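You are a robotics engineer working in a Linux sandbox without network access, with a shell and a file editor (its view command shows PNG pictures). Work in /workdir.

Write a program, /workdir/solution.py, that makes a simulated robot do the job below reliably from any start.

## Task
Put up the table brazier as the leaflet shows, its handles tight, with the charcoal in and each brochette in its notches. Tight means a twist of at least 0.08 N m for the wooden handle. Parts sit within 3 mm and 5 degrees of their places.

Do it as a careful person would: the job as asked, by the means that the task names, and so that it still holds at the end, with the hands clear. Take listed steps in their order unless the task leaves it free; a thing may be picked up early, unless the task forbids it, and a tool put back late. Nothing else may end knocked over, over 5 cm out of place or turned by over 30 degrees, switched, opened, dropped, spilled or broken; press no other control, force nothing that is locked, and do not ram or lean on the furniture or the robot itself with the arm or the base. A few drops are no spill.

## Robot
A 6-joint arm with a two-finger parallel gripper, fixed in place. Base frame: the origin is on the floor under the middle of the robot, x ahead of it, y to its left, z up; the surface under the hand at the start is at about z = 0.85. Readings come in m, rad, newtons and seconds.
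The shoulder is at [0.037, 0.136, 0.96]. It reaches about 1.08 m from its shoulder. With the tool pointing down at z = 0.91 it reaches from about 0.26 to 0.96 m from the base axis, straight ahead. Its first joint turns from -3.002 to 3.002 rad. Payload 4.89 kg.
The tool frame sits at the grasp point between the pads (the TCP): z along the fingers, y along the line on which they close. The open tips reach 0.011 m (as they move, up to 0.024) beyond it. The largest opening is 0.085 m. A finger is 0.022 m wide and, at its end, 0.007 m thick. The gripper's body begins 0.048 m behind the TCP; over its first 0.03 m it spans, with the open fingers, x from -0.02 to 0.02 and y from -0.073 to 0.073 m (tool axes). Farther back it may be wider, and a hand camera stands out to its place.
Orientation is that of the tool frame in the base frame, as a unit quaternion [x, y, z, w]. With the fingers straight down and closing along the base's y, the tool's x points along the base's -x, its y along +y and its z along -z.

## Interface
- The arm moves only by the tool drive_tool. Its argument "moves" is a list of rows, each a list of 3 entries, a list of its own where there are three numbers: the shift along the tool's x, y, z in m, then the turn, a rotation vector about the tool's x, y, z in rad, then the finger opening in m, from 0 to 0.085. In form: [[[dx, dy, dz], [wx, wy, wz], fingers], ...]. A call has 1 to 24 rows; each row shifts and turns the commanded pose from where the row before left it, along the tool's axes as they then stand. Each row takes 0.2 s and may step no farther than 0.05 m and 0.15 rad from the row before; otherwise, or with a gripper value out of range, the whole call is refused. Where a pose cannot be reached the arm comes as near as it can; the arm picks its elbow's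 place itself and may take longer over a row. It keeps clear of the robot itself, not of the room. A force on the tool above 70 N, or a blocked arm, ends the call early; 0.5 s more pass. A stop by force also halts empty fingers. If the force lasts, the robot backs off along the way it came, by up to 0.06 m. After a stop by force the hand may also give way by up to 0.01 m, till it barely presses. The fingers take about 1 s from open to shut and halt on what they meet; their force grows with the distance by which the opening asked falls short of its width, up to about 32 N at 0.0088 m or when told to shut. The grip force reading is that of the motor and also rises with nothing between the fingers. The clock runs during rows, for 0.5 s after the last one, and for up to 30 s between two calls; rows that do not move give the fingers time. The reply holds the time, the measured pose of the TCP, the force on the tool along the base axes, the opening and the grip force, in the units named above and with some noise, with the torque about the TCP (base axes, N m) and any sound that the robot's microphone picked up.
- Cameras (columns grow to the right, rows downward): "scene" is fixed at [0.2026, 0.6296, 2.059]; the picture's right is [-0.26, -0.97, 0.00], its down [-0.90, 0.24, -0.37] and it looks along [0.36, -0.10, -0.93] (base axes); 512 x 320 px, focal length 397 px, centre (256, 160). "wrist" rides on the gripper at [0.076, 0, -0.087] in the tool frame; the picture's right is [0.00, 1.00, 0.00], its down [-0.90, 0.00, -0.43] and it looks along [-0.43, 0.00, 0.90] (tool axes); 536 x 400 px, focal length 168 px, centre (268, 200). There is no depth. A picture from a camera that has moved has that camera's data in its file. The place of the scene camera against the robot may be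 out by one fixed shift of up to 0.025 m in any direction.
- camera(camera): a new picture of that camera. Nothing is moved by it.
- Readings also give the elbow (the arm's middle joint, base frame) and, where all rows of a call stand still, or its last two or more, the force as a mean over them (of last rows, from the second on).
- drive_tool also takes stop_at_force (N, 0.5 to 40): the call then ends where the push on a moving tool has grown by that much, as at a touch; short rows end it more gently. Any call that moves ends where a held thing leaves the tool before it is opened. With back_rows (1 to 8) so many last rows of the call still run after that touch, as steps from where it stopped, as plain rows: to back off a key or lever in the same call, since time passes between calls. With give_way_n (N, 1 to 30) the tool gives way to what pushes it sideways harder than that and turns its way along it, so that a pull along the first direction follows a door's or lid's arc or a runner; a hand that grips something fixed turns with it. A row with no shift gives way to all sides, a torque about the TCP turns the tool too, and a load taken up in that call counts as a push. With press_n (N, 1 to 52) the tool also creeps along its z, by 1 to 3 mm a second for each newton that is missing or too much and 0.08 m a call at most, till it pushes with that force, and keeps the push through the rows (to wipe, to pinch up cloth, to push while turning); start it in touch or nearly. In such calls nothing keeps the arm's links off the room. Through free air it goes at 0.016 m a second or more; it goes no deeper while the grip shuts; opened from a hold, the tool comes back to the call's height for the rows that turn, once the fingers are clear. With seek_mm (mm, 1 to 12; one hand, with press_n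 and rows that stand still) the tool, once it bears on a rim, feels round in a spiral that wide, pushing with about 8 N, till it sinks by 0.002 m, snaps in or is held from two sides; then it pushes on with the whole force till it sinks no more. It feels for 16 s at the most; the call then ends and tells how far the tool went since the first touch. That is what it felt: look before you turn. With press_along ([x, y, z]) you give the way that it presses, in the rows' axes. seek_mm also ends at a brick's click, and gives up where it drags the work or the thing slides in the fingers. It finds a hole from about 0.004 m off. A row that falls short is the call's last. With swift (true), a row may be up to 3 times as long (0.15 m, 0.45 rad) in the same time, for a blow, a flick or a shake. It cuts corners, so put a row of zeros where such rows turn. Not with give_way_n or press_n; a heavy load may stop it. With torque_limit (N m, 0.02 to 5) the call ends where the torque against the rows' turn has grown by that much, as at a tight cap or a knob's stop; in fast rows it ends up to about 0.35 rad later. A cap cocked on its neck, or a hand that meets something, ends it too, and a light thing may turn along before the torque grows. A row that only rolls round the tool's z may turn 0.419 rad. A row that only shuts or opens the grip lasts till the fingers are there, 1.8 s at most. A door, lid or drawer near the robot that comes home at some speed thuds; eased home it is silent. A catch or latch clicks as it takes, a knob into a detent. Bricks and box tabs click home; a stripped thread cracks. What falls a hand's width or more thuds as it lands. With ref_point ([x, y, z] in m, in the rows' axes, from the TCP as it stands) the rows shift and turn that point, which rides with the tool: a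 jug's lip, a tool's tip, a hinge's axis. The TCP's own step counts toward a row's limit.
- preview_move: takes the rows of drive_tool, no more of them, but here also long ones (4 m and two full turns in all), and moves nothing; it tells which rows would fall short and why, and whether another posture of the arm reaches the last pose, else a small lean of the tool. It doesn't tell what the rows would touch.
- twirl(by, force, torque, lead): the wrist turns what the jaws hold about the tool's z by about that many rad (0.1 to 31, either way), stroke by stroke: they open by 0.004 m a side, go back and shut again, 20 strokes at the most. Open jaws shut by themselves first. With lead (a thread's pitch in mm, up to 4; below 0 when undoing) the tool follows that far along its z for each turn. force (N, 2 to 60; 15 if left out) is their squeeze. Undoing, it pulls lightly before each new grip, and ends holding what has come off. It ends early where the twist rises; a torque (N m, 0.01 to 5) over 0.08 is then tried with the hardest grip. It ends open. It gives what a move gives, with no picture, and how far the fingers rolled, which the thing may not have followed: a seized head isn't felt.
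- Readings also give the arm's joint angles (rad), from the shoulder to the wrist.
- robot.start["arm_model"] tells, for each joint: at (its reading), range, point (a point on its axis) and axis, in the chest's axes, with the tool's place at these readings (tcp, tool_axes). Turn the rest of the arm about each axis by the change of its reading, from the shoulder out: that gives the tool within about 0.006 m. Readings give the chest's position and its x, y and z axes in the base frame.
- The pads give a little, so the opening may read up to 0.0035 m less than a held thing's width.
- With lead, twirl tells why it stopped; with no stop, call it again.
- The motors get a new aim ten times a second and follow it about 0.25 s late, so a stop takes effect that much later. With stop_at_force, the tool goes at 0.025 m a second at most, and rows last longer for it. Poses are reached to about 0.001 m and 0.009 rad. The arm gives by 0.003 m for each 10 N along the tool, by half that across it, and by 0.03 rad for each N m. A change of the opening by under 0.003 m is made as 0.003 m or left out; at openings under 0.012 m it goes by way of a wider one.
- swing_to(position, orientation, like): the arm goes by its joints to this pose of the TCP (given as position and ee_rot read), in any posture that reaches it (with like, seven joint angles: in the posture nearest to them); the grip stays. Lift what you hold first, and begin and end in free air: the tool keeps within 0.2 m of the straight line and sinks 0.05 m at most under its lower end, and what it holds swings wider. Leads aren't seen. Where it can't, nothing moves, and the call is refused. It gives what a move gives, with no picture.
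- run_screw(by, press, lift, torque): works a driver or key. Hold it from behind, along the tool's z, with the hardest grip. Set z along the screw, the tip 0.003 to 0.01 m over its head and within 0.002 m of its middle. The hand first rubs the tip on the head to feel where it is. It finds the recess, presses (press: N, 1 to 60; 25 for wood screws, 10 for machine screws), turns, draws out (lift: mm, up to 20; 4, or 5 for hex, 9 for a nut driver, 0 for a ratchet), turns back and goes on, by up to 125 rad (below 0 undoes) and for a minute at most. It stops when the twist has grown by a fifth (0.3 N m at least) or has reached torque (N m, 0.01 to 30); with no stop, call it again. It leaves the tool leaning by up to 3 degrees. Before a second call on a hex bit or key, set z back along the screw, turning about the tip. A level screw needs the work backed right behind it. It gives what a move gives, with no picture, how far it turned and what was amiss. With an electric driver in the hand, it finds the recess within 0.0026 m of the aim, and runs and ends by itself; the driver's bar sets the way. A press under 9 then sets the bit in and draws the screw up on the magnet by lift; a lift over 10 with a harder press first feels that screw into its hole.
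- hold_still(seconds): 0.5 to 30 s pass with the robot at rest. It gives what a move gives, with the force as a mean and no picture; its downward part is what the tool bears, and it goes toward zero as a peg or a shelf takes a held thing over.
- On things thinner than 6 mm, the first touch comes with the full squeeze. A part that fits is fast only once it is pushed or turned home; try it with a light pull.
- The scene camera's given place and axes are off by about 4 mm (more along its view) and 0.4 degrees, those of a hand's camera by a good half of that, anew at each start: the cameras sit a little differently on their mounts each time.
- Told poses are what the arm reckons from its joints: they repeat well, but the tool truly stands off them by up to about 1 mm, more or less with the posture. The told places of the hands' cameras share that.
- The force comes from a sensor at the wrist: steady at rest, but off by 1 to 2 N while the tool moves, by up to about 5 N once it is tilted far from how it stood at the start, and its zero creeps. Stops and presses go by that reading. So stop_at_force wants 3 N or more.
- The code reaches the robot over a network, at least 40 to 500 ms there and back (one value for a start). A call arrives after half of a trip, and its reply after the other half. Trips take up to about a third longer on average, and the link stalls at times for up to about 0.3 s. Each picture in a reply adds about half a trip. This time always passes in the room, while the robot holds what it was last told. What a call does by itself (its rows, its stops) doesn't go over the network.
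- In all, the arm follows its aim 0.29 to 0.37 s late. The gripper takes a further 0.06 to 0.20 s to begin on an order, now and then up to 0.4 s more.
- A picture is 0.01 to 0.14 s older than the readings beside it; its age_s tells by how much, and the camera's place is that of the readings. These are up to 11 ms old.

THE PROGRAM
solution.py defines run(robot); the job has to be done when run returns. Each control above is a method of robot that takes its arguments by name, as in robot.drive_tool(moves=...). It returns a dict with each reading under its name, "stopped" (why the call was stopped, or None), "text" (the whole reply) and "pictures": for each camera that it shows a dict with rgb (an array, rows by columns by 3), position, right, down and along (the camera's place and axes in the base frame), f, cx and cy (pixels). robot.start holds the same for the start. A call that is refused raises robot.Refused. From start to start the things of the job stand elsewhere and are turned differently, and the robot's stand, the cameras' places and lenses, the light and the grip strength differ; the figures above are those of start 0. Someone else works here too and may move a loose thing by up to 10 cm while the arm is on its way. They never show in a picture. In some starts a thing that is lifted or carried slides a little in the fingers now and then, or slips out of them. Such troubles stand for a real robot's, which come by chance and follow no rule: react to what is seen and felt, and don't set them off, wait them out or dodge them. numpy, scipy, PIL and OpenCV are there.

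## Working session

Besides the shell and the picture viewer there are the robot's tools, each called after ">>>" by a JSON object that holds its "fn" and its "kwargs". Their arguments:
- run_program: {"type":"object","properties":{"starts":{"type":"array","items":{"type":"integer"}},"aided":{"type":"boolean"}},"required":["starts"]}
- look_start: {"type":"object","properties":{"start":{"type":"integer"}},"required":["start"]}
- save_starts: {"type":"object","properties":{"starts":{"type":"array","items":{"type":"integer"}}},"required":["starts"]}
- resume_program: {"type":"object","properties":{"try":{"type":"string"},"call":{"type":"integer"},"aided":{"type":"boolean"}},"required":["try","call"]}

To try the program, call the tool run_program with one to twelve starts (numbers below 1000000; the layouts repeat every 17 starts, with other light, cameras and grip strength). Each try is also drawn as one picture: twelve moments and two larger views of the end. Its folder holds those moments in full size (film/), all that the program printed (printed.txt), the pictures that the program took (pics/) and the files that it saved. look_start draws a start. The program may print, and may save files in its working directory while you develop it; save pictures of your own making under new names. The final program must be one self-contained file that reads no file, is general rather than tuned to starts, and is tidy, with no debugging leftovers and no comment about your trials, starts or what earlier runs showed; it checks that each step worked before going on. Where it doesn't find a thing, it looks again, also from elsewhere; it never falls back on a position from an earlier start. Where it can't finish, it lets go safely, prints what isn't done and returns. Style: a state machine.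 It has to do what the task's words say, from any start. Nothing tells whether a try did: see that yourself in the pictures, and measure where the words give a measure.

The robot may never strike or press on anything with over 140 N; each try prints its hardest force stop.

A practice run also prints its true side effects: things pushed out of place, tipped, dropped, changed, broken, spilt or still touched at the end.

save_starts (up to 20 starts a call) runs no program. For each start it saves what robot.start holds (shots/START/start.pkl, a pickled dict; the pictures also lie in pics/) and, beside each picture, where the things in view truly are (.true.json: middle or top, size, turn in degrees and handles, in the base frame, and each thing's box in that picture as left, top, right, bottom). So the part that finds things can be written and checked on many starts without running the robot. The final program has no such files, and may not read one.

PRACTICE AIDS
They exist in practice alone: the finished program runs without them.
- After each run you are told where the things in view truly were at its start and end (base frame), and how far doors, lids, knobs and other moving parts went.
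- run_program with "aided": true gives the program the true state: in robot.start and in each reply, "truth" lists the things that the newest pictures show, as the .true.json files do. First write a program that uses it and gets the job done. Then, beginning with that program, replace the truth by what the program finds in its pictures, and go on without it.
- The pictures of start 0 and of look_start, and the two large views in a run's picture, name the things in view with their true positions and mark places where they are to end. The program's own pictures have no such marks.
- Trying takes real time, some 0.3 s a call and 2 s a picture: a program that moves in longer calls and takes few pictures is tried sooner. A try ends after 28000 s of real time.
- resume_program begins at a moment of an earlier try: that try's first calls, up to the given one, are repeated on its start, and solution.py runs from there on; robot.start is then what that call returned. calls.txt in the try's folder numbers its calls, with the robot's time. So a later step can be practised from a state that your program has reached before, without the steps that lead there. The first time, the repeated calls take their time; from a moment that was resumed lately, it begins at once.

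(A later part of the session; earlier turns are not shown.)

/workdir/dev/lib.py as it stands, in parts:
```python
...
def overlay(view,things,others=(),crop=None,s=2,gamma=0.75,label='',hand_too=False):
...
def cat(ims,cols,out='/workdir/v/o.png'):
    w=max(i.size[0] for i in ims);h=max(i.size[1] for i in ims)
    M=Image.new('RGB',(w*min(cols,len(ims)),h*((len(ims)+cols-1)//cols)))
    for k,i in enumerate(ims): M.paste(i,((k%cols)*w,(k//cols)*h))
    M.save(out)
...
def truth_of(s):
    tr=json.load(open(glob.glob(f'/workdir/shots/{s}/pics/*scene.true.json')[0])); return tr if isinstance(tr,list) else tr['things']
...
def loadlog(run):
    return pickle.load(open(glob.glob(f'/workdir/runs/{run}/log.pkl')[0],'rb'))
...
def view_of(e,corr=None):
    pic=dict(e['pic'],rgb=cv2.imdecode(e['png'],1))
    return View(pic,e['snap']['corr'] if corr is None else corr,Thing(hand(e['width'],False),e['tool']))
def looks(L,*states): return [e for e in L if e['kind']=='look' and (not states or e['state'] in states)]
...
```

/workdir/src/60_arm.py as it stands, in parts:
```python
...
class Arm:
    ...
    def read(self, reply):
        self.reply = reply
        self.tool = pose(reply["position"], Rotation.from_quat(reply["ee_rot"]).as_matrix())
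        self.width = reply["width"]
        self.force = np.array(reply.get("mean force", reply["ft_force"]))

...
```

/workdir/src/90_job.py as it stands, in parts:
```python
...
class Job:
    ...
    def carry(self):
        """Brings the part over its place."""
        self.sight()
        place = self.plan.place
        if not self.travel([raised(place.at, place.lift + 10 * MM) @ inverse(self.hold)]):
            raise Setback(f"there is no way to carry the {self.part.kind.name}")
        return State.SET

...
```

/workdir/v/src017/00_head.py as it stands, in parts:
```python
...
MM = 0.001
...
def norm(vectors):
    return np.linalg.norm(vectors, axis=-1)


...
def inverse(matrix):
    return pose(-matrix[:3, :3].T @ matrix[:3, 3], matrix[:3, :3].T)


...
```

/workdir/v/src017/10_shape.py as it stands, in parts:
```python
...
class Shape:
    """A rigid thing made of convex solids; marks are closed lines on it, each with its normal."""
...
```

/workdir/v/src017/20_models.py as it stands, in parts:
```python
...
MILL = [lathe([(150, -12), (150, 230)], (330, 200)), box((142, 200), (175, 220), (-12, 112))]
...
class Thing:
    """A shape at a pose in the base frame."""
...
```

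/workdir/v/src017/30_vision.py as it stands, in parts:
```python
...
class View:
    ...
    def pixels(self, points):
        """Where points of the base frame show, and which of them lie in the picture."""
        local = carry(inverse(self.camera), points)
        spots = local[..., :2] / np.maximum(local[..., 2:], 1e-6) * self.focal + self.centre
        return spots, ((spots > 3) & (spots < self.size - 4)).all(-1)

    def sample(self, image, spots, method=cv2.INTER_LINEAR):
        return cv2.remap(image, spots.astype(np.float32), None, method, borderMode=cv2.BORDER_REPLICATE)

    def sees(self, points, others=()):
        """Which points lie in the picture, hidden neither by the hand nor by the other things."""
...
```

```bash
cd /workdir; cat src/90_job.py; cat dev/hook.py dev/drop.py dev/ed.py dev/lib.py dev/res.py
```

```text
# ---------------------------------------------------------------- the job

FREE_STRIDE, LADEN_STRIDE, NEAR_STRIDE = 0.045, 0.028, 0.008
TOUCH = 4  # newtons
TWIST = 0.2  # newton metres
PITCH = 1.25  # millimetres
MOST_SETBACKS, MOST_PLANS = 11, 24  # for any one step
SURVEYS = (((-0.13, 0.04), (-0.42, -0.21, 0, 0.22, 0.46), 0.26, 0),
           ((-0.25, -0.08, 0.1), (-0.5, -0.3, -0.1, 0.1, 0.3, 0.52), 0.22, 2.6),
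           ((-0.22, -0.04, 0.13), (-0.45, -0.27, -0.09, 0.09, 0.27, 0.45), 0.2, -1.5))


class Setback(Exception):
    """Something did not go as planned."""


class Lost(Setback):
    """A part is not where it should be."""


State = enum.Enum("State", "LOCATE CALIBRATE SURVEY CHOOSE SEARCH EXAMINE PICK CARRY SET TIGHTEN RELEASE CHECK "
                           "RECOVER REVIEW FINISH DONE")


class Job:
    """The state machine; each state has a method of its name that returns the next state."""

    def __init__(self, robot):
        self.robot = robot
        self.arm = Arm(robot)
        self.home = self.arm.tool
        self.site = None
        self.step = None
        self.part = None
        self.plan = None
        self.taken = None
        self.hold = None
        self.views = []
        self.failed = []
        self.reviewed = []
        self.setbacks = collections.Counter()
        self.plans = collections.Counter()

    # ------------------------------------------------------------ moving and looking

    def route(self):
        if self.hold is None:
            return Route(self.arm.chain, self.site.room(), self.arm.opening)
        return Route(self.arm.chain, self.site.room(self.part), self.arm.width, Thing(self.part.shape, self.hold))

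    def move(self, path, stride, **options):
        if not self.arm.follow(path, stride, **options):
            raise Setback(f"the arm did not get through ({self.arm.reply['stopped'] or 'out of reach'})")

    def travel(self, tools):
        """Goes round everything to the first of the tool poses that can be reached; tells if there was one."""
        route = self.route()
        legs = next(filter(None, (route.plan(self.arm.aim, tool) for tool in tools)), [])
        for leg in legs:
            self.move(leg, FREE_STRIDE if self.hold is None else LADEN_STRIDE)
        return bool(legs)

    def look_at(self, points, distance, earlier=(), yaw=None):
        """A list with a view of the points from a new side, or an empty one if there is no way to get it."""
        eyes = [view.eye for view in earlier]
        tools = viewpoints(self.route(), self.arm.opening, self.arm.aim, points, distance, eyes, yaw)
        return [self.arm.look()] if self.travel(tools) else []

    def look_over(self, at, xs, ys, distance=0.26, yaw=0):
        """Views from above of patches of the table, along the axes of a pose on the board."""
        patches = [grid(at @ shift(x, y, 0.01), (-0.08, 0.08), (-0.12, 0.12), 0.04)
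                   for k, x in enumerate(xs) for y in ys[::(-1) ** k]]
        return [view for patch in patches for view in self.look_at(patch, distance, yaw=yaw)]

    def study(self, part, earlier=()):
        """Two close views of a part, each from a new side."""
        points = carry(part.pose, part.shape.skin)
        views = []
        for _ in range(2):
            views += self.look_at(points[::max(1, len(points) // 60)], 0.135 + 0.35 * part.shape.radius, [*earlier, *views])
        if not views:
            raise Setback(f"there is no view of the {part.kind.name}")
        return views

    # ------------------------------------------------------------ getting to know the work place

    def locate(self):
        """Finds the board in the scene picture, then the frame with the hand camera."""
        self.arm.grip(WIDE_OPEN)
        scene = View(self.robot.camera(camera="scene")["pictures"]["scene"])
        for _, guess in board_guesses(scene)[:2]:
            self.site = Site(guess)
            self.views = self.look_over(guess, (-0.03,), (-0.08, 0.08))
            if self.views and self.site.find_frame(self.views, 0.06):
                return State.CALIBRATE
        raise Setback("the frame is not to be seen")

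    def calibrate(self):
        """Fits the frame and the camera's mount together; a touch on the frame's floor gives the height."""
        arm, frame, views = self.arm, self.site.frame, self.views
        for y, yaw in ((-0.07, 0), (-0.07, 2.2), (0.07, 0.4), (0.07, -1.8)):
            views += self.look_at(grid(frame.pose @ shift(0, y, 0.002), (-0.05, 0.05), (-0.08, 0.08), 0.02), 0.17, yaw=yaw)
        self.site.lay(fit(FRAME, frame.pose, views, (), belief(10, (0.02, 0.02, 3)), recalibrate=True))
        arm.grip(0.03)
        touch = frame.pose @ shift(-0.02, -0.02, fingertip(arm.opening)) @ DOWNWARD
        if not self.travel([raised(touch, 0.015)]) or arm.feel(raised(touch, -0.015), TOUCH, 1 * MM):
            raise Setback("the frame's floor was not felt")
        rise = arm.tool[2, 3] - fingertip(arm.width) - frame.pose[2, 3]
        self.move([raised(touch, 0.05)], LADEN_STRIDE)
        for view in views:
            view.camera = view.camera @ inverse(CAMERA_MOUNT) @ shift(z=-rise) @ CAMERA_MOUNT
        firmness = belief((10, 10, 0.05), (0.02, 0.02, 3))
        self.site.lay(fit(FRAME, raised(frame.pose, rise), views, (), firmness, recalibrate=True))
        arm.correction = inverse(views[0].told) @ views[0].camera
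        return State.SURVEY

    def survey(self):
        """Looks over the whole board and the table round it for the loose parts, each time from elsewhere."""
        site = self.site
        self.arm.grip(WIDE_OPEN)
        xs, ys, distance, yaw = SURVEYS[site.surveys % len(SURVEYS)]
        views = self.look_over(site.board.pose, xs, ys, distance, yaw)
        site.surveys += 1
        site.take_white(views)
        site.audit(views)
        for kind in KINDS:
            site.find(kind, views, grid(site.board.pose, (-0.36, 0.24), (-0.62, 0.68), 4 * MM))
        return State.CHOOSE

    def search(self):
        """Looks for a part round where it was last, and else all over the table."""
        site, lost = self.site, self.part
        if lost is None:
            return State.SURVEY
        site.parts.remove(lost)
        self.part = None
        self.arm.grip(WIDE_OPEN)
        around = pose((*lost.middle[:2], site.board.pose[2, 3]), site.board.pose[:3, :3])
        views = self.look_over(around, (-0.07, 0.07), (-0.08, 0.08), 0.22)
        site.find(lost.kind, views, grid(around, (-0.17, 0.17), (-0.17, 0.17), 4 * MM))
        return State.SURVEY if site.missing(lost.kind) else State.CHOOSE

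    # ------------------------------------------------------------ one part after the other

    def choose(self):
        """Takes the first step that is not done, and the handiest part for it."""
        self.step = next(iter(self.site.undone()), None)
        if self.step is None:
            return State.REVIEW
        seat, kind = self.site.seat(self.step), STEPS[self.step].kind

        def effort(part):
            distance = part.misfit(seat)[0]
            return distance > 0.025, part.setbacks, part.tilt(seat) > 0.3, distance

        self.part = min((part for part in self.site.parts if part.kind is kind and part.step is None), key=effort, default=None)
        if self.part is None:
            raise Lost(f"one {kind.name} is missing")
        return State.EXAMINE

    def examine(self):
        """Measures how the part lies and plans what to do with it."""
        part, seat = self.part, self.site.seat(self.step)
        self.plans[self.step] += 1
        if self.plans[self.step] > MOST_PLANS:
            return State.FINISH
        self.views = self.study(part)
        if self.site.measure(part, self.views, seat if part.misfit(seat)[0] < 6 * MM else None) < LEAST_MERIT:
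            raise Lost(f"the {part.kind.name} is not where it was")
        planner = Planner(self.arm.chain, self.site.room(part), part.kind, self.failed)
        self.plan = planner.plan(part.pose, seat, part.kind.rests)
        if self.plan.cost == np.inf:
            raise Setback(f"there is no way to take the {part.kind.name}")
        return State.PICK

    def pick(self):
        """Comes up to the part, makes sure that it is still there, grips it and lifts it."""
        arm, part, grasp, stand = self.arm, self.part, self.plan.grasp, self.plan.pick
        part.pose = stand.at
        arm.grip(stand.opening)
        if not self.travel([backed_off(stand.tool)]):
            raise Setback(f"there is no way to the {part.kind.name}")
        if not self.site.confirm(part, arm.look(), self.views):
            raise Setback(f"the {part.kind.name} has been moved")
        tool = part.pose @ grasp.reach
        self.move([backed_off(tool, 0.8 * APPROACH), tool], 3 * MM, stop_at_force=7)
        arm.trim(tool)
        if grasp.tip is not None:
            part.pose = part.pose @ grasp.tip
            tool = part.pose @ grasp.tool
            self.plan = self.plan._replace(pick=stand._replace(at=part.pose))
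            self.move([tool], 3 * MM)
        self.hold = self.taken = nudge(between(arm.tool, tool) * (1, 0, 1, 0, 1, 0)) @ inverse(grasp.tool)
        arm.grip(max(grasp.width - part.kind.squeeze, 0))
        self.check_grip()
        if part.kind is KNOB and self.site.on_stud(part):
            arm.twirl(by=-28, lead=-PITCH)
            arm.grip(0)
        self.move([raised(arm.aim, stand.lift + 6 * MM)], NEAR_STRIDE)
        return State.CARRY

    def holding(self):
        width = self.plan.grasp.width
        return max(width - 4.5 * MM, self.arm.opening + 1.2 * MM) < self.arm.width < width + 2.5 * MM

    def check_grip(self):
        if not self.holding():
            raise Setback(f"the {self.part.kind.name} is not in the fingers")

    def sight(self):
        """Looks at the part in the fingers and corrects the hold; returns where the part has to go."""
        self.check_grip()
        site, view, place = self.site, self.arm.look(), self.plan.place.at
        self.hold = site.held(self.part, self.taken, self.arm.width, view)
        self.part.pose = self.arm.tool @ self.hold
        return site.drift(site.bearer(self.step)[0], view) @ place if self.plan.final else place

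    def carry(self):
        """Brings the part over its place."""
        self.sight()
        place = self.plan.place
        if not self.travel([raised(place.at, place.lift + 10 * MM) @ inverse(self.hold)]):
            raise Setback(f"there is no way to carry the {self.part.kind.name}")
        return State.SET

    def lower(self, target):
        """Lines the held part up over the target and lowers it till it rests; returns how high it stays."""
        arm, seated = self.arm, target @ inverse(self.hold)
        self.move([raised(seated, self.plan.place.lift)], NEAR_STRIDE)
        arm.trim(raised(seated, self.plan.place.lift))
        if arm.feel(raised(arm.aim, seated[2, 3] + 10 * MM - arm.tool[2, 3]), TOUCH, 3 * MM):
            arm.trim(raised(seated, 10 * MM))
        arm.feel(raised(arm.aim, seated[2, 3] - 1.5 * MM - arm.tool[2, 3]), TOUCH, 1 * MM)
        self.check_grip()
        return arm.tool[2, 3] - seated[2, 3]

    def set(self):
        """Sets the part down; if it catches on the way, lifts it and looks at it again."""
        arm, part = self.arm, self.part
        for _ in range(3):
            target = self.sight()
            height = self.lower(target)
            if height < part.kind.snag or not self.plan.final:
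                part.pose = target
                return State.TIGHTEN if part.kind is KNOB and self.plan.final else State.RELEASE
            self.move([raised(arm.aim, self.plan.place.lift + 10 * MM - height)], NEAR_STRIDE)
        raise Setback(f"the {part.kind.name} does not go into its place")

    def tighten(self):
        """Screws the handle down until its twist holds."""
        arm = self.arm
        for _ in range(3):
            arm.twirl(by=25, torque=TWIST, lead=PITCH)
            if "torque asked" in (arm.reply["stopped"] or ""):
                return State.RELEASE
        self.hold = None
        raise Setback("the handle does not get tight")

    def release(self):
        """Opens the fingers and draws them back."""
        arm = self.arm
        arm.grip(max(self.plan.place.opening, arm.opening))
        self.hold = None
        self.move([backed_off(arm.aim)], NEAR_STRIDE)
        return State.CHECK if self.plan.final else State.EXAMINE

    def check(self):
        """Looks whether the part has stayed in its place; a doubt is settled by more views."""
        site, part, views = self.site, self.part, []
        bearer = site.bearer(self.step)[0]
        for least in (SURE_MERIT, LEAST_MERIT):
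            views += site.register(self.study(part, views))
            if bearer is not site.frame:
                site.follow(bearer, views)
            merit = site.measure(part, views, site.seat(self.step))
            distance, angle = part.misfit(site.seat(self.step))
            if merit > least and distance < min(part.kind.leeway + 0.3 * MM * part.setbacks, 2.6 * MM) and angle < 4.3 * DEG:
                part.step, self.failed = self.step, []
                return State.CHOOSE
        if merit < LEAST_MERIT:
            raise Lost(f"the {part.kind.name} is gone from its place")
        raise Setback(f"the {part.kind.name} is off its place by {distance / MM:.1f} mm and {angle / DEG:.1f} degrees")

    # ------------------------------------------------------------ trouble, and the end

    def setback(self, state, trouble):
        """Counts a setback and picks the state that deals with it."""
        if state is State.FINISH:
            return State.DONE
        self.setbacks[self.step] += 1
        if self.part:
            self.part.setbacks += 1
        if state in (State.PICK, State.CARRY, State.SET):
            self.failed.append(self.plan.grasp)
        if self.setbacks[self.step] > MOST_SETBACKS:
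            return State.FINISH
        if self.step is None:
            return State.LOCATE if state is State.CALIBRATE else state
        return State.SEARCH if isinstance(trouble, Lost) else State.RECOVER

    def recover(self):
        """Puts back what the hand still holds, or else gets the hand clear."""
        arm, part = self.arm, self.part
        if self.hold is not None and self.holding():
            if self.plan.place is not self.plan.pick:
                self.plan = self.plan._replace(place=self.plan.pick, final=False)
                self.move([raised(arm.aim, 0.02)], NEAR_STRIDE)
                return State.CARRY
            self.put_down()
        dropped = self.hold is not None
        if dropped:
            part.pose = arm.tool @ self.hold
            arm.grip(self.plan.pick.opening)
            self.hold = None
        self.withdraw()
        if dropped:
            return State.SEARCH
        return State.CHOOSE if self.setbacks[self.step] % 3 else State.SURVEY

    def put_down(self):
        """Lowers what is held where it is, until it rests."""
        points = carry(self.arm.tool @ self.hold, self.part.shape.skin)
        self.arm.feel(raised(self.arm.aim, -self.site.room(self.part).above(points).min() - 1 * MM), TOUCH, 3 * MM)

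    def withdraw(self):
        """Draws the hand back if it is close to anything."""
        if self.site.room().clearance(carry(self.arm.tool, hand(self.arm.width).skin)) < 12 * MM:
            self.arm.follow([backed_off(self.arm.aim)], NEAR_STRIDE)

    def review(self):
        """Looks over the finished brazier; a brochette that seems to have moved is checked anew."""
        site = self.site
        self.arm.grip(WIDE_OPEN)
        views = site.register(self.look_over(site.frame.pose, (-0.03,), (-0.06, 0.06), 0.22))
        for part in [part for part in site.parts if part.kind in BROCHETTES and part not in self.reviewed]:
            seat = site.seat(part.step)
            if site.measure(part, views, seat) < LEAST_MERIT or part.misfit(seat)[0] > 2.4 * MM:
                self.reviewed.append(part)
                self.part, self.step, part.step = part, part.step, None
                return State.CHECK
        return State.FINISH

    def finish(self):
        """Lets go, takes the hand away and tells what is not done."""
        if self.hold is not None:
            self.put_down()
            self.arm.grip(self.plan.place.opening)
            self.hold = None
        undone = self.site.undone() if self.site else range(len(STEPS))
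        print("not done: " + ", ".join(STEPS[step].kind.name for step in undone) if undone else "the brazier is put up")
        if self.site:
            self.withdraw()
            self.travel([raised(self.arm.aim, 0.08), self.home])
        return State.DONE


def run(robot):
    job = Job(robot)
    state = State.LOCATE
    while state is not State.DONE:
        try:
            state = getattr(job, state.name.lower())()
        except (Setback, robot.Refused) as trouble:
            print(f"{state.name.lower()}: {trouble}")
            state = job.setback(state, trouble)


# ======== dev hook
import pickle,time,base64,zlib
np.set_printoptions(precision=1,suppress=True,linewidth=170)
LOG=[]; VERB=[]
def say(*a): VERB.append(' '.join(str(x) for x in a))
class Counted:
    def __init__(s,r): s._r=r; s.calls=CALL0; s.start=r.start; s.Refused=r.Refused; s.truth=r.start.get('truth')
    def __getattr__(s,n):
        f=getattr(s._r,n)
        def g(**k):
            s.calls+=1; rep=f(**k)
            if rep.get('truth'): s.truth=rep['truth']
            if n!='camera' and rep.get('stopped'): say('   stop',s.calls,rep['stopped'][:45],np.array(rep['ft_force']))
            if n=='twirl': say('   twirl',rep.get('fingers rolled'),rep.get('strokes'),rep['position'][2],rep['wrist_torque'])
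            if n!='camera' and 'ound' in rep['text'] : say('   text',s.calls,rep['text'][-200:])
            return rep
        return g
def truth_near(robot,p):
    c=[x for x in robot.truth or [] if p.kind.name in x['name'] and norm(np.array(x['centre'])-p.middle)<0.025]
    return min(c,key=lambda x:norm(np.array(x['centre'])-p.middle),default=None)
def snap(job):
    st=job.site
    if st is None: return None
    return dict(board=st.board.pose,frame=st.frame.pose,white=st.white,surveyed=st.surveys,corr=job.arm.correction,aim=job.arm.aim,opening=job.arm.opening,
        parts=[(p.kind.name,p.pose,p.step,p.setbacks) for p in st.parts],part=st.parts.index(job.part) if job.part in st.parts else None,step=job.step,hold=job.hold,taken=job.taken,
        plan=job.plan and (job.plan.cost,tuple(job.plan.grasp),tuple(job.plan.pick),tuple(job.plan.place),job.plan.final))
def restore(job,d):
    K={k.name:k for k in KINDS}; st=job.site=Site(d['board']); st.frame.pose=d['frame']; st.white=d['white']; st.surveys=d['surveyed']
    job.arm.correction=d['corr']; job.arm.aim=d['aim']; job.arm.opening=d['opening']
    for n,p,s,b in d['parts']:
        q=Part(K[n],p); q.step=s; q.setbacks=b; st.parts.append(q)
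    job.part=None if d['part'] is None else st.parts[d['part']]; job.step=d['step']; job.hold=d['hold']; job.taken=d.get('taken',d['hold'])
    if d['plan']: c,g,a,b,f=d['plan']; job.plan=Plan(c,Grasp(*g) if len(g)==5 else Grasp(g[0],g[0],g[1],g[2],None),Stand(*a),Stand(*b),f)
RESUME=None; STOP=None; CALL0=0
def run(robot):
    t0=time.time(); robot=Counted(robot); job=Job(robot); state=State.LOCATE; cur=[state]
    if RESUME:
        name,d=pickle.loads(zlib.decompress(base64.b64decode(RESUME))); restore(job,d); state=State[name]
    look=job.arm.look
    def logged():
        pic=robot.camera(camera='wrist')['pictures']['wrist']; a=job.arm
        LOG.append(dict(kind='look',call=robot.calls,state=cur[0].name,pic={k:v for k,v in pic.items() if k!='rgb'},png=cv2.imencode('.png',np.asarray(pic['rgb']))[1],tool=a.tool,width=a.width,snap=snap(job),truth=robot.truth))
        return View(pic,a.correction,Thing(hand(a.width,whole=False),a.tool))
    job.arm.look=logged
    held=Site.held
    def err(p):
        tr=truth_near(robot,p); f=job.site.frame.pose[:3,3]; off=np.r_[np.round((f[:2]-(.642,.365))/.025)*.025+(.642,.365),.892]-f
        return '' if tr is None else 'err %s t%s'%((p.middle+off-tr['centre'])*1e3,tr['tilt'])
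    def held2(s,part,taken,width,view):
        r=held(s,part,taken,width,view); d=between(inverse(taken),inverse(r)); P=job.arm.tool@r
        say('   held',robot.calls,d[:3]*1e3,d[3:5]/DEG,'sup %.2f w %.1f f %.0f'%(support(part.shape,P,[view],s.things(part)),width*1e3,job.arm.reply['finger_force']),err(Part(part.kind,P)))
        return r
    Site.held=held2
    lower=job.lower
    def lower2(target):
        h=lower(target); P=job.arm.tool@job.hold; say('   lower',robot.calls,'h %.1f'%(h*1e3),'drift',(target[:3,3]-job.plan.place.at[:3,3])*1e3,'off',(P[:2,3]-target[:2,3])*1e3); return h
    job.lower=lower2
    try:
        while state is not State.DONE:
            cur[0]=state; LOG.append(dict(kind='state',call=robot.calls,state=state.name,snap=snap(job)))
            if STOP and STOP(job,state): break
            was=state
            try: state=getattr(job,state.name.lower())()
            except (Setback,robot.Refused) as e:
                print(robot.calls,'step',job.step,state.name,str(e)[:110]); say('!!',robot.calls,state.name,e); state=job.setback(state,e) if hasattr(job,'setback') else State.RECOVER
                continue
            p=job.part
            if was is State.EXAMINE:
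                pl=job.plan; say(robot.calls,'step',job.step,p.kind.name,carry(inverse(job.site.board.pose),p.middle)*1e3,'tilt %.0f'%(angle_between(p.pose[:3,2],EZ)/DEG),'merit %.2f'%job.site.merit(p.kind,p.pose,job.views,job.site.things(p)),'plan %.1f lean %d final %d'%(pl.cost,angle_between(pl.pick.tool[:3,2],-EZ)/DEG,pl.final),err(p),'t %.0f'%(time.time()-t0))
            if was is State.CHECK:
                seat=job.site.frame.pose@STEPS[job.step].seat; FR0=shift(*np.round((job.site.frame.pose[:2,3]-(.642,.365))/.025)*.025+(.642,.365),.892); tr=truth_near(robot,p); fr=FR0
                say('   check',robot.calls,(p.middle-carry(seat,p.shape.middle))*1e3,'%.1f'%(p.misfit(seat)[1]/DEG),'grate' if p.kind is CHARCOAL else '',(job.site.seat(job.step)[:2,3]-seat[:2,3])*1e3 if p.kind is CHARCOAL else '','true',tr and (np.array(tr['centre'])-carry(fr@STEPS[job.step].seat,p.shape.middle))*1e3,tr and tr.get('tilt'))
            if was is State.SURVEY: say('survey',robot.calls,[(k.name,job.site.missing(k)) for k in KINDS if job.site.missing(k)],job.site.frame.pose[:3,3]*1e3,'t %.0f'%(time.time()-t0))
    finally:
        print('end',robot.calls,'undone',job.site and job.site.undone(),'t %.0f'%(time.time()-t0))
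        pickle.dump(LOG,open('log.pkl','wb')); open('verbose.txt','w').write('\n'.join(VERB)+'\n')


# ======== dev: let a plate fall flat on purpose
DROPS=[[0.402, 0.193, 1.211], [0.436, 0.186, 1.166], [0.477, 0.187, 1.176], [0.412, 0.256, 1.165]]
_carry=Job.carry; _dropped=set()
def _drop(self):
    if self.step in (9,11) and self.step not in _dropped and any(norm(np.subtract(self.robot.start['position'],p))<0.0015 for p in DROPS):
        _dropped.add(self.step); sign=1 if self.robot.start['position'][2]*1000%2<1 else -1
        for x,y,yaw in ((-190,-40,60),(-110,60,100)):
            at=self.site.board.pose@spot(x-40*(self.step==11),y,22,yaw)@turn(EX,sign*25*DEG)
            if self.travel([at@twin@inverse(self.hold) for twin in spins(2)]): break
        self.arm.grip(0.07); self.arm.follow([raised(self.arm.aim,0.06)],0.02); self.arm.opening=0.069
        self.hold=inverse(self.arm.tool)@at
        raise Setback('dropped on purpose')
    return _carry(self)
Job.carry=_drop
def sub(f,a,b):
    s=open(f).read(); assert s.count(a)==1,(f,a,s.count(a)); open(f,'w').write(s.replace(a,b))
def cut(f,a,b,new):
    s=open(f).read(); i=s.index(a); j=s.index(b,i) if b else len(s); open(f,'w').write(s[:i]+new+s[j:])
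HEAD,SHAPE,MODELS,VISION,KINDS,ROOM,SEARCH,ARM,SITE,PLAN,JOB=sorted(__import__('glob').glob('/workdir/src/*.py'))
HOOK='/workdir/dev/hook.py'
import glob,pickle,json,sys,time
for _f in sorted(glob.glob('/workdir/src/*.py')): exec(compile(open(_f).read(),_f,'exec'))
from PIL import Image, ImageDraw
np.set_printoptions(precision=4,suppress=True,linewidth=170)
def overlay(view,things,others=(),crop=None,s=2,gamma=0.75,label='',hand_too=False):
    I=Image.fromarray((255*(np.clip(view.image,0,255)/255.)**gamma).astype('u1'))
    crop=crop or (0,0,*I.size); I=I.crop(crop); I=I.resize((int(I.size[0]*s),int(I.size[1]*s)),Image.BICUBIC); d=ImageDraw.Draw(I)
    def dots(P,col):
        for u,w in (view.pixels(P)[0]+.5-crop[:2])*s: d.rectangle([u-.4,w-.4,u+.4,w+.4],fill=col)
    for t in things:
        tr=Tracing(t.shape,t.pose,view,[o for o in others if o is not t]); dots(carry(t.pose,tr.points),'cyan')
    if hand_too:
        g=view.gripper; dots(carry(g.pose,g.shape.shown(carry(inverse(g.pose),view.eye))[0]),'yellow')
    d.text((3,3),label,fill='red'); return I
def cat(ims,cols,out='/workdir/v/o.png'):
    w=max(i.size[0] for i in ims);h=max(i.size[1] for i in ims)
    M=Image.new('RGB',(w*min(cols,len(ims)),h*((len(ims)+cols-1)//cols)))
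    for k,i in enumerate(ims): M.paste(i,((k%cols)*w,(k//cols)*h))
    M.save(out)
def oldview(f,corr=HOME):
    d=pickle.load(open(f,'rb')); return View(d['pic'],corr,Thing(hand(d.get('width',0.085),False),pose(d['p'],d['R'])))
def truth_of(s):
    tr=json.load(open(glob.glob(f'/workdir/shots/{s}/pics/*scene.true.json')[0])); return tr if isinstance(tr,list) else tr['things']
def survey(s):
    d=pickle.load(open(f'/workdir/runs/009_start{s}/survey.pkl','rb'))
    vs=[View(v['pic'],HOME,Thing(hand(v['width'],False),v['tool'])) for v in d['views']]
    F=d['F'].copy(); dz=0.8922-F[2,3]; F[2,3]=0.8922; F[:3,:3]=np.eye(3)
    corr=inverse(CAMERA_MOUNT)@shift(z=-dz)@CAMERA_MOUNT
    for v in vs: v.camera=v.told@corr
    F=fit(FRAME,F,vs,(),belief((10,10,0.05),(0.02,0.02,3)),recalibrate=True)
    truth={}
    for v in d['views']:
        for t in v['truth']: truth[(t['name'],tuple(np.round(t['centre'],2)))]=t
    return F,[v for v,w in zip(vs,d['views']) if w['tag']=='S'],[v for v,w in zip(vs,d['views']) if w['tag']=='C'],list(truth.values())
KN={k.name:k for k in KINDS}
def loadlog(run):
    return pickle.load(open(glob.glob(f'/workdir/runs/{run}/log.pkl')[0],'rb'))
def site_of(d):
    st=Site(d['board']); st.frame.pose=d['frame']; st.white=d['white']; st.surveys=d['surveyed']
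    for n,p,s,b in d['parts']:
        q=Part(KN[n],p); q.step=s; q.setbacks=b; st.parts.append(q)
    return st
def view_of(e,corr=None):
    pic=dict(e['pic'],rgb=cv2.imdecode(e['png'],1))
    return View(pic,e['snap']['corr'] if corr is None else corr,Thing(hand(e['width'],False),e['tool']))
def looks(L,*states): return [e for e in L if e['kind']=='look' and (not states or e['state'] in states)]
def after(L,e): return next((x for x in L if x['kind']=='state' and x['call']>=e['call']),e)
# res.py run call -> dev/resume.py ; prints the call to resume from (first state at or after call)
import pickle,sys,zlib,base64,glob
L=pickle.load(open(f'/workdir/runs/{sys.argv[1]}/log.pkl','rb'))
c=int(sys.argv[2]); want=sys.argv[3] if len(sys.argv)>3 else None
e=next(e for e in L if e['kind']=='state' and e['call']>=c and want in (None,e['state']))
open('/workdir/dev/resume.py','w').write('\nRESUME=%r\nCALL0=%d\n'%(base64.b64encode(zlib.compress(pickle.dumps((e['state'],e['snap'])))).decode(),e['call']))
print(e['call'],e['state'],e['snap']['step'])
```

```bash
cd /workdir; cat dev/t33.py; cat dev/t32.py; python3 - <<'E'
exec(open('dev/lib.py').read())
for t in truth_of(6):
    if not any(k in t['name'] for k in ('briq','broch')): print({k:v for k,v in t.items() if k!='box'})
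E
```

```text
exec(open('/workdir/dev/lib.py').read())
L=loadlog('018_start6'); ims=[]
E=[e for e in looks(L,'SURVEY','EXAMINE') if e['snap']]
def rect(e,z):
    v=view_of(e); B=e['snap']['board']; xs=np.arange(330,90,-.6)*MM; ys=np.arange(350,100,-.6)*MM
    P=np.stack(np.meshgrid(xs,ys,[z],indexing='ij'),-1)[:,:,0]; im=v.sample(v.image,v.pixels(carry(B,P))[0])
    I=Image.fromarray((255*(np.clip(im,0,255)/255)**.7).astype('u1')); d=ImageDraw.Draw(I)
    def px(x,y): return ((350-y)/.6,(330-x)/.6)
    for x in range(100,330,20):
        for y in range(120,350,20): u=px(x,y); d.rectangle([u[0]-.6,u[1]-.6,u[0]+.6,u[1]+.6],fill='cyan' if x%100 or y%100 else 'red')
    d.line([px(330+150*math.cos(a),200+150*math.sin(a)) for a in np.linspace(0,7,99)],fill='yellow'); d.line([px(200,175),px(142,175),px(142,220),px(200,220)],fill='yellow')
    d.text((3,3),str(np.round(carry(inverse(B),v.eye)*1e3)),fill='red'); return I
def score(e,t): v=view_of(e); return norm(carry(inverse(e['snap']['board']),v.eye)-t)+(not v.sees(carry(e['snap']['board'],[(.17,.2,.1),(.15,.22,.1),(.18,.26,.1)])).all())
for t in ((.17,.2,.3),(.1,.35,.2),(0.0,.2,.2)):
    e=min(E,key=lambda e:score(e,t)); ims.append(rect(e,.1))
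cat(ims,3)
exec(open('/workdir/dev/lib.py').read())
np.set_printoptions(precision=2)
L=loadlog('018_start6'); ch=Chain(pickle.load(open('/workdir/shots/6/start.pkl','rb')))
for e in [e for e in L if e['kind']=='state' and e['state']=='RECOVER'][:12:2]:
    d=e['snap']; st=site_of(d); p=st.parts[d['part']]; B=inverse(d['board']); pick=Stand(*d['plan'][2]); g=Grasp(*d['plan'][1]); room=st.room(p)
    P=carry(d['aim'],hand(pick.opening).skin); c=room.clearance(P[:,None]); k=np.argsort(c)[:1]
    print(e['call'],'w',g.width,pick.opening,'z',pick.tool[:3,2],'x',pick.tool[:3,0],'short',between(d['aim'],pick.tool)[:3]*1e3,'worst',c[k]*1e3,carry(B,P[k])*1e3)
e=[e for e in looks(L,'PICK')][-1]; e2=looks(L,'EXAMINE')[-1]; ims=[overlay(view_of(x),[Thing(CLUTTER,x['snap']['board']),site_of(x['snap']).parts[x['snap']['part']]],s=1.3) for x in (e,e2)]; cat(ims,2)
L=loadlog('018_start1'); ch=Chain(pickle.load(open('/workdir/shots/1/start.pkl','rb')))
e=[e for e in L if e['kind']=='state' and e['state']=='EXAMINE'][-1]; d=e['snap']; st=site_of(d); p=st.parts[d['part']]
r=Route(ch,st.room(),.085); pts=carry(p.pose,p.shape.skin); T=viewpoints(r,.085,d['aim'],pts[::4],.142,[],None); print(p.middle-d['board'][:3,3],[(t[:3,3]-d['board'][:3,3],bool(r.plan(d['aim'],t))) for t in T])
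{'name': 'brazier frame', 'centre': [0.592, 0.315, 0.898], 'size': [0.352, 0.112, 0.072], 'yaw': -90.0, 'tilt': 0, 'foot_top_z': [0.862, 0.934]}
{'name': 'ash pan', 'centre': [0.58, 0.783, 0.87], 'size': [0.21, 0.085, 0.016], 'yaw': 115.0, 'tilt': 0, 'foot_top_z': [0.862, 0.878]}
{'name': 'fire grate', 'centre': [0.525, 0.598, 0.873], 'size': [0.21, 0.085, 0.022], 'yaw': 171.0, 'tilt': 0, 'foot_top_z': [0.862, 0.884]}
{'name': 'end plate', 'centre': [0.524, 0.522, 0.892], 'size': [0.089, 0.003, 0.06], 'yaw': 0.0, 'tilt': 2, 'foot_top_z': [0.862, 0.922]}
{'name': 'notched side', 'centre': [0.693, 0.435, 0.892], 'size': [0.219, 0.003, 0.06], 'yaw': -90.0, 'tilt': 2, 'foot_top_z': [0.862, 0.922]}
{'name': 'end plate', 'centre': [0.524, 0.106, 0.892], 'size': [0.089, 0.003, 0.06], 'yaw': 0.0, 'tilt': 2, 'foot_top_z': [0.862, 0.922]}
{'name': 'notched side', 'centre': [0.693, 0.195, 0.892], 'size': [0.219, 0.003, 0.06], 'yaw': -90.0, 'tilt': 2, 'foot_top_z': [0.862, 0.922]}
```

```bash
cd /workdir; grep -n "step 7\|step 6\|stop\|!!" runs/018_start6/verbose.txt | tail -40; ls runs/018_start6 runs/018_start6/film | head -40
```

```text
30:   stop 168 stopped in row 16: the force on the tool chan [0.  0.1 0.1]
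36:   stop 193 stopped in row 16: the force on the tool chan [ 0.3 -1.1  0. ]
39:203 step 6 briquette [-182.9   27.5   -1.4] tilt 0 merit 0.84 plan 0.8 lean 0 final 1 err [ 0.1 -0.4  0.6] t0 t 1170
42:   stop 215 stopped in row 16: the force on the tool chan [ 0.4 -0.7  0.5]
45:228 step 7 briquette [146.4 267.7   2. ] tilt 89 merit 0.80 plan 12.7 lean 20 final 0 err [-0.5 -0.4  0.1] t90 t 1322
46:   stop 232 stopped in row 15: the force on the tool chan [-0.1  1.1  1.1]
47:!! 232 PICK the arm did not get through (stopped in row 15: the force on the tool changed by as much as was asked; the commanded pose now lies on the row's line, as far along as the tool got)
48:237 step 7 briquette [146.7 267.8   2.2] tilt 89 merit 0.80 plan 14.3 lean 20 final 0 err [-0.2 -0.3  0.2] t90 t 1388
49:   stop 240 stopped in row 15: the force on the tool chan [-0.8  1.3  1.5]
50:!! 240 PICK the arm did not get through (stopped in row 15: the force on the tool changed by as much as was asked; the commanded pose now lies on the row's line, as far along as the tool got)
51:245 step 7 briquette [146.3 267.9   2.7] tilt 89 merit 0.80 plan 13.3 lean 20 final 0 err [-0.6 -0.2  0.7] t90 t 1439
52:   stop 251 stopped in row 15: the force on the tool chan [-0.9  0.3  2.6]
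53:!! 251 PICK the arm did not get through (stopped in row 15: the force on the tool changed by as much as was asked; the commanded pose now lies on the row's line, as far along as the tool got)
55:297 step 7 briquette [146.5 267.7   2.1] tilt 89 merit 0.79 plan 13.0 lean 20 final 0 err [-0.4 -0.3  0.2] t90 t 1665
56:   stop 301 stopped in row 14: the force on the tool chan [-0.6  1.1  1.3]
57:!! 301 PICK the arm did not get through (stopped in row 14: the force on the tool changed by as much as was asked; the commanded pose now lies on the row's line, as far along as the tool got)
58:306 step 7 briquette [146.7 267.8   2.5] tilt 89 merit 0.79 plan 12.3 lean 20 final 0 err [-0.2 -0.2  0.5] t90 t 1719
59:   stop 310 stopped in row 15: the force on the tool chan [-0.4  0.4  2.2]
60:!! 310 PICK the arm did not get through (stopped in row 15: the force on the tool changed by as much as was asked; the commanded pose now lies on the row's line, as far along as the tool got)
61:316 step 7 briquette [146.5 267.7   2. ] tilt 89 merit 0.81 plan 13.4 lean 21 final 0 err [-0.4 -0.4 -0. ] t90 t 1779
62:   stop 320 stopped in row 15: the force on the tool chan [0.3 1.2 1.8]
63:!! 320 PICK the arm did not get through (stopped in row 15: the force on the tool changed by as much as was asked; the commanded pose now lies on the row's line, as far along as the tool got)
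65:368 step 7 briquette [146.8 267.6   1.8] tilt 89 merit 0.83 plan 14.4 lean 20 final 0 err [-0.1 -0.4 -0.2] t90 t 2004
66:   stop 373 stopped in row 14: the force on the tool chan [-0.4  1.2  0.7]
67:!! 373 PICK the arm did not get through (stopped in row 14: the force on the tool changed by as much as was asked; the commanded pose now lies on the row's line, as far along as the tool got)
68:381 step 7 briquette [146.4 267.8   2. ] tilt 89 merit 0.81 plan 13.8 lean 20 final 0 err [-0.5 -0.3  0.1] t90 t 2083
69:   stop 385 stopped in row 15: the force on the tool chan [0.5 1.3 1.6]
70:!! 385 PICK the arm did not get through (stopped in row 15: the force on the tool changed by as much as was asked; the commanded pose now lies on the row's line, as far along as the tool got)
71:393 step 7 briquette [146.5 267.6   2.1] tilt 89 merit 0.81 plan 14.1 lean 20 final 0 err [-0.4 -0.5  0.1] t90 t 2156
72:   stop 396 stopped in row 15: the force on the tool chan [0.6 0.8 1.6]
73:!! 396 PICK the arm did not get through (stopped in row 15: the force on the tool changed by as much as was asked; the commanded pose now lies on the row's line, as far along as the tool got)
75:426 step 7 briquette [146.5 267.8   2.3] tilt 89 merit 0.80 plan 13.8 lean 20 final 0 err [-0.4 -0.3  0.3] t90 t 2326
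76:   stop 431 stopped in row 15: the force on the tool chan [-0.3  1.7  1.3]
77:!! 431 PICK the arm did not get through (stopped in row 15: the force on the tool changed by as much as was asked; the commanded pose now lies on the row's line, as far along as the tool got)
78:436 step 7 briquette [146.5 267.8   1.8] tilt 89 merit 0.80 plan 15.4 lean 20 final 0 err [-0.4 -0.3 -0.2] t90 t 2388
79:   stop 440 stopped in row 14: the force on the tool chan [-0.1  0.6  1.3]
80:!! 440 PICK the arm did not get through (stopped in row 14: the force on the tool changed by as much as was asked; the commanded pose now lies on the row's line, as far along as the tool got)
81:448 step 7 briquette [146.6 267.8   1.9] tilt 89 merit 0.81 plan 15.3 lean 20 final 0 err [-0.3 -0.3 -0. ] t90 t 2457
82:   stop 452 stopped in row 14: the force on the tool chan [0.9 1.6 1.3]
83:!! 452 PICK the arm did not get through (stopped in row 14: the force on the tool changed by as much as was asked; the commanded pose now lies on the row's line, as far along as the tool got)
runs/018_start6:
calls.txt
film
film.png
log.pkl
pics
printed.txt
solution.py
verbose.txt

runs/018_start6/film:
00_0s.png
01_31s.png
02_77s.png
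03_137s.png
04_195s.png
05_278s.png
06_391s.png
07_548s.png
08_757s.png
09_891s.png
10_1053s.png
11_1233s.png
```

```bash
cd /workdir; cat > dev/t34.py <<'E'
exec(open('/workdir/dev/lib.py').read())
L=loadlog('018_start6'); ims=[]
E=[e for e in looks(L) if e['snap'] and e['state'] in('SURVEY','EXAMINE','PICK')]
def score(e,t): v=view_of(e); return norm(carry(inverse(e['snap']['board']),v.eye)-t)+(not v.sees(carry(e['snap']['board'],[(.17,.2,.1),(.15,.22,.1),(.18,.26,.1)])).all())
M=Shape(MILL)
for t in ((.12,.2,.2),(.1,.35,.15),(0.0,.2,.12),(0.1,0.05,.2)):
    e=min(E,key=lambda e:score(e,t)); v=view_of(e); B=e['snap']['board']
    u=v.pixels(carry(B,[(.18,.21,.08)]))[0][0]; x0=int(np.clip(u[0]-130,0,536-260)); y0=int(np.clip(u[1]-110,0,400-220))
    ims.append(overlay(v,[Thing(M,B)],crop=(x0,y0,x0+260,y0+220),s=2.2,gamma=.6,label=str(np.round(carry(inverse(B),v.eye)*1e3))+str(e['call'])))
cat(ims,2)
E
python3 dev/t34.py
```

```text
(no output)
```

View /workdir/v/o.png

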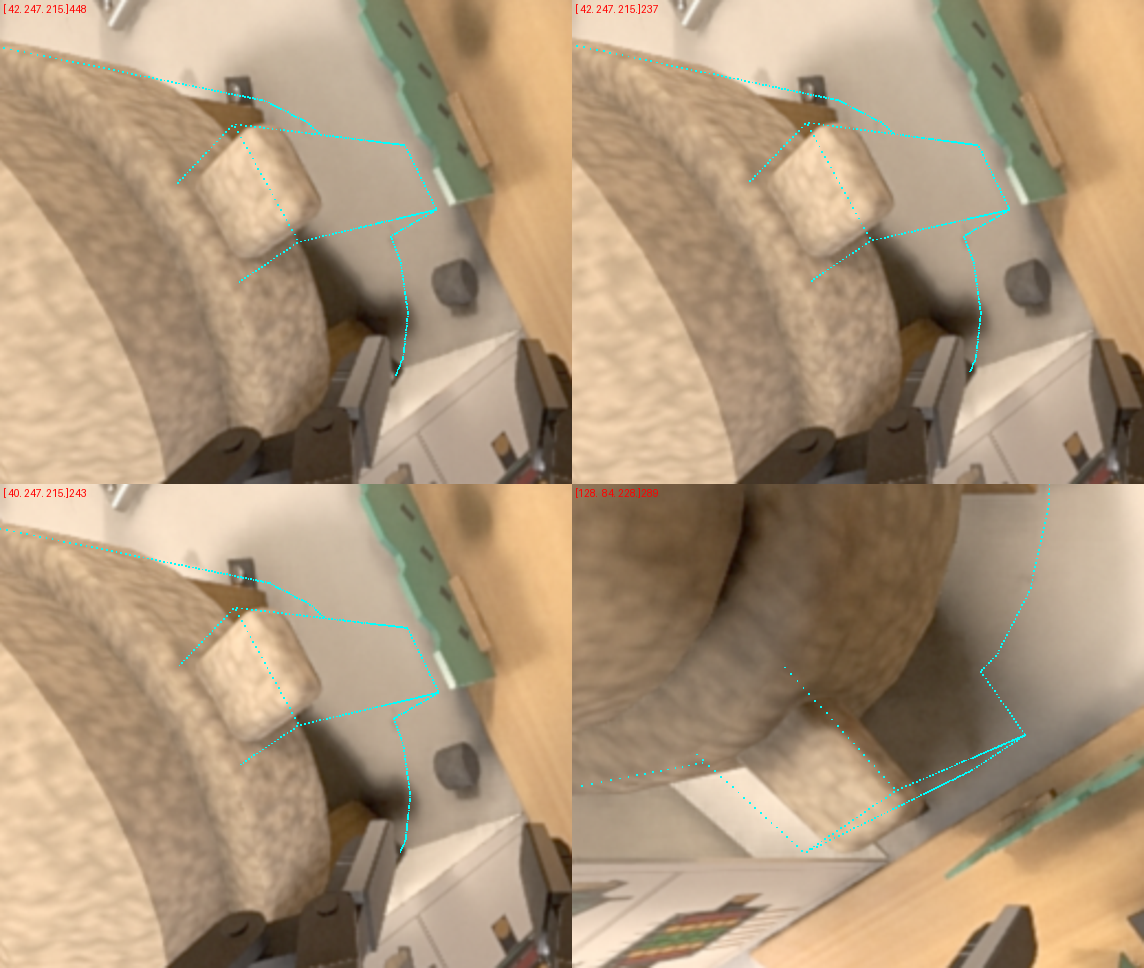

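```bash
cd /workdir; cat > dev/t35.py <<'E'
exec(open('/workdir/dev/lib.py').read())
L=loadlog('018_start6')
E=[e for e in looks(L) if e['snap'] and e['state'] in('SURVEY','EXAMINE')]
V=[]
for e in E:
    v=view_of(e); B=e['snap']['board']; eye=carry(inverse(B),v.eye)
    if v.sees(carry(B,[(.18,.2,.1),(.19,.26,.1)])).any() and norm(eye-(.18,.22,.1))<.33 and all(norm(eye-o[2])>.015 for o in V): V.append((v,B,eye))
print(len(V),[np.round(v[2]*1e3) for v in V])
xs=np.arange(280,110,-1.)*MM; ys=np.arange(340,100,-1.)*MM; Z=np.arange(-12,200,2.)
S=[]
for z in Z:
    P=np.stack(np.meshgrid(xs,ys,[z*MM],indexing='ij'),-1)[:,:,0]; ims=[];ok=[]
    for v,B,eye in V:
        sp,ins=v.pixels(carry(B,P)); g=np.log(v.sample(v.image,sp).mean(2)+10); g=g-cv2.GaussianBlur(g,(0,0),3); ims.append(g); ok.append(ins)
    sc=[]
    for i in range(len(V)):
        for j in range(i):
            if .03<norm(V[i][2]-V[j][2])<.17:
                b=lambda a:cv2.GaussianBlur(a,(0,0),4)
                sc.append(np.where(ok[i]&ok[j],b(ims[i]*ims[j])/np.sqrt(b(ims[i]**2)*b(ims[j]**2)+1e-9),0))
    sc=np.sort(sc,axis=0); S.append(sc[-max(3,len(sc)//4):].mean(0))
S=np.array(S); H=Z[S.argmax(0)]; Q=S.max(0)
print('   ',' '.join('%3d'%(y*1e3) for y in ys[::8]))
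for i in range(0,len(xs),5): print('%3d'%round(xs[i]*1e3),' '.join('%3d'%H[i,j] if Q[i,j]>.6 else '  .' for j in range(0,len(ys),8)))
E
python3 dev/t35.py
```

```text
6 [array([  1., 219., 267.]), array([ 86., 346., 156.]), array([ 42., 247., 215.]), array([128.,  84., 228.]), array([ 57., 315., 191.]), array([  0.,  -0., 267.])]
    340 332 324 316 308 300 292 284 276 268 260 252 244 236 228 220 212 204 196 188 180 172 164 156 148 140 132 124 116 108
280   .   .   .   .   .   .   .   .   .   .   .   .   .   .   .   . -10   .   .   .   .   . -12   .   .   .   .   .   .   .
275   .   .   .   .   .   .   .   .   .   .   .   .   .   .   .   .   .   .   .   .   .   .   .   .   .   .   .   .   .   .
270   .   .   .   .   .   .   .   .   .   .   .   .   .   .   .   .   .   .   .   .   .   .   .   .   .   .   .   .   .   .
265   .   .   .   .   .   .   .   .   .   .   .   .   .   .   .   .   .   .   .   .   .   .   .   .   .   .   .   .   .   .
260   .   .   .   .   .   .   .   .   .   .   .   .   .   .   .   .   .   .   .   .   .   .   .   .   .   .   .   .   .   .
255   .   .   .   .   .   .   .   .   .   .   .   .   .   .   .   .   .   .   .  -8   .   . -12   .   .   .   .   .   .   .
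250   .   .   .   .   .   .   .   .   .   .   .   .   .   .   .   .   .   .   .  -2  68  -8 -12   .   .   .   .   .   .   .
245   .   .   .   .   .   .   .   . -12 -12 -12   4   .   .   .   .   . -10   2   0   .  -6 -10   .   .   .   . -12 -10 -12
240   .   .   .   .   .   .   .   . -12 -10 -12   .   .   . -12   .  -6  -4   6 -12  -2   2  -4   .   .   . -10 -10 -10 -12
235   .   .   .   .   .   .   .   . -12  -8  -8   . -12 -12 -12  -2  -2   2   8 -10   4   4   .   .   .   .  -8 -10 -10 -12
230   .   .   .   .   .   .   .   . -12  -4   .  -6  -8   . -12   2   6 -12 -12  -6  10  12   .   .   .   .   .   .   .   .
225   .   .   .   .   .   .   .   .   .   0   . -12 -12   6 -12 -12 -12 -12 -10  -2   .   .   .   .   .   .   .   .   .   .
220   .   .   .   .   .   .   .   .   .   .   . -12 -12 -12  -8 -10  -6  -6  -2   4  22   .   .   .   .   .   .   .   .   .
215   .   .   .  -6  -8   .   .   .   .   .   .  -4  -6  -6  -4  -4   0   0   6   .  24 -12   .   .   .   .   .   .   .   .
210   .   .   .  -6  -8   .   .   .   .   .  -6   0   0  -2   2   2   4   6  12   .  28   .   .   .   .   .   .   .   .   .
205   .   .   .  -6  -6   .   .   .   .  -6  -4   4   4  20   8   6  10  12   .   .   .   .   .   .   .   . -10 -12   .   .
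200   .   .   .  -6  -6   .   .   .   .  -2  -6  10  10  14  14  14  16  20   .   .   .   .   .   .   .   .   .   .   .   .
195   .   .   .  -6  -8   .   .   .   .  -2  -6  -6  20  18  22  20  24   .   .   .   .   .   .   .   .   .   .   .   .   .
190   .   . -10  -6  -8  -8   .   .   .   0  78  -4  26  24 -12 -12  30 138   .   .   .   .   .   .   .   .   .   .   .   .
185   .   .  -8  -6  -8  -6   .   .   .   .  -2  78  78  76 -12 -12 -12   .   .   .   .   .   .   .   .   .   .   .   .   .
180  70   .   .  -6  -8   .   .   .   . -10   0  78  78  78 -10 -12 -12   .   .   .   .   .   .   .   .   .   .   .   .   .
175  72  72   .  -6  -8   .   .   .   .  -4   0  -2  42  80  -8 -10 -10   .   . 116   .   .   .   .   .   .   .   .   .   .
170  86  72   .  -6  -8   .   .   .   8   4   6   6  48  46  50  50 100   .   . 116   .   .   .   .   .   .   .   .   .   .
165  72  76   .  -6  -8  16   .   8  12  14  10  10  50  52  56  86 100   .   .   .   .   .   .   .   .   .   .   .   .   .
160  74  78   .  -8  -8   .   .   .  14  14  10  10   6  60  62   . 100   .   .   .   .   .   .   .   .   .   .   .   .   .
155  80   .  -4  -8  -8   .   .   .  12  14  10   8   4  66  68   .   .   .   .   .   .   .   .   .   .   .   .   .   .   .
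150   .   .   .  -8 -10   .   .   2   8  16   6   4   4  72   .   .   .   . -12  66   .   .   .   .   .   .   .   .   .   .
145   .   .   .  -8 -10   .  -8   2   .   2   6   4   6  78   .   .   .  -2  -8 114   .   .   .   .   .   .   .   .   .   .
140   .   .   .   . -10   . -12   . -10 -10   2   4   6   .   . -12 -12   .   .   .   .   .   .   .   .   .   .   .   .   2
135   .   .   .   . -10 -10  -6  -8  -8  -6  -2   2   4  18  22  22  -6   .   .   .   .   .   .   .   .   .   .   .  20  18
130   .   .   .   .   .   0  -2  -6  -4  -4  -4   0  -8  20  34   .   .   .   .   .   .   .   .   .   .   .   .  32  30  26
125  -6  -4   .  -8   .  -6  -2  -4  -2  -2  -2   0   0   0   .   .   .   .   .   .   .   .   .   .   .   .  40  38  32  28
120  -4  -4  -4 -10  -4  -2  -2  -2  -2   0   0   2   2   2  -2   .   .   .   .   .   .   .   .   .  30  38  52  58  32  30
115  -4  -4  -4  -8  -6   0  -2   0  -2   0   0   4   4   2  48   .   .   .   .   6   .  52  52  50  48  54  52  58  52  30
```

```bash
cd /workdir; sed -n 228,234p runs/018_start6/calls.txt | cut -c1-260; python3 dev/t32.py; python3 dev/res.py 018_start6 228 PICK
```

```text
228 559.7 s camera
229 569.7 s drive_tool
230 572.5 s drive_tool
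231 572.6 s camera
232 576.3 s drive_tool
233 579.2 s drive_tool
234 586.0 s drive_tool
232 w 0.0305 0.0445 z [ 0.35 -0.05 -0.94] x [-0.41 -0.91 -0.1 ] short [ 0.65  0.42 10.06] worst [6.] [[115.27 273.91   5.72]]
251 w 0.0305 0.0445 z [ 0.35 -0.05 -0.93] x [0.41 0.9  0.11] short [ 0.11 -0.36  9.92] worst [3.] [[168.54 226.27 108.94]]
310 w 0.0305 0.0445 z [ 0.35 -0.09 -0.93] x [0.41 0.91 0.07] short [ 0.02 -0.39  9.99] worst [5.92] [[115.14 273.66   5.92]]
373 w 0.0305 0.0445 z [ 0.35 -0.07 -0.93] x [0.41 0.91 0.09] short [-0.31 -0.38 10.68] worst [5.88] [[115.21 273.82   5.88]]
396 w 0.0305 0.0445 z [ 0.34 -0.1  -0.93] x [-0.41 -0.91 -0.06] short [ 0.41  0.9  10.35] worst [6.] [[119.15 284.26   5.59]]
440 w 0.0305 0.0445 z [ 0.35 -0.08 -0.93] x [0.41 0.91 0.08] short [ 0.01 -0.55 10.84] worst [5.96] [[114.92 273.53   5.96]]
[0.13 0.05 0.  ] []
228 PICK 7
```

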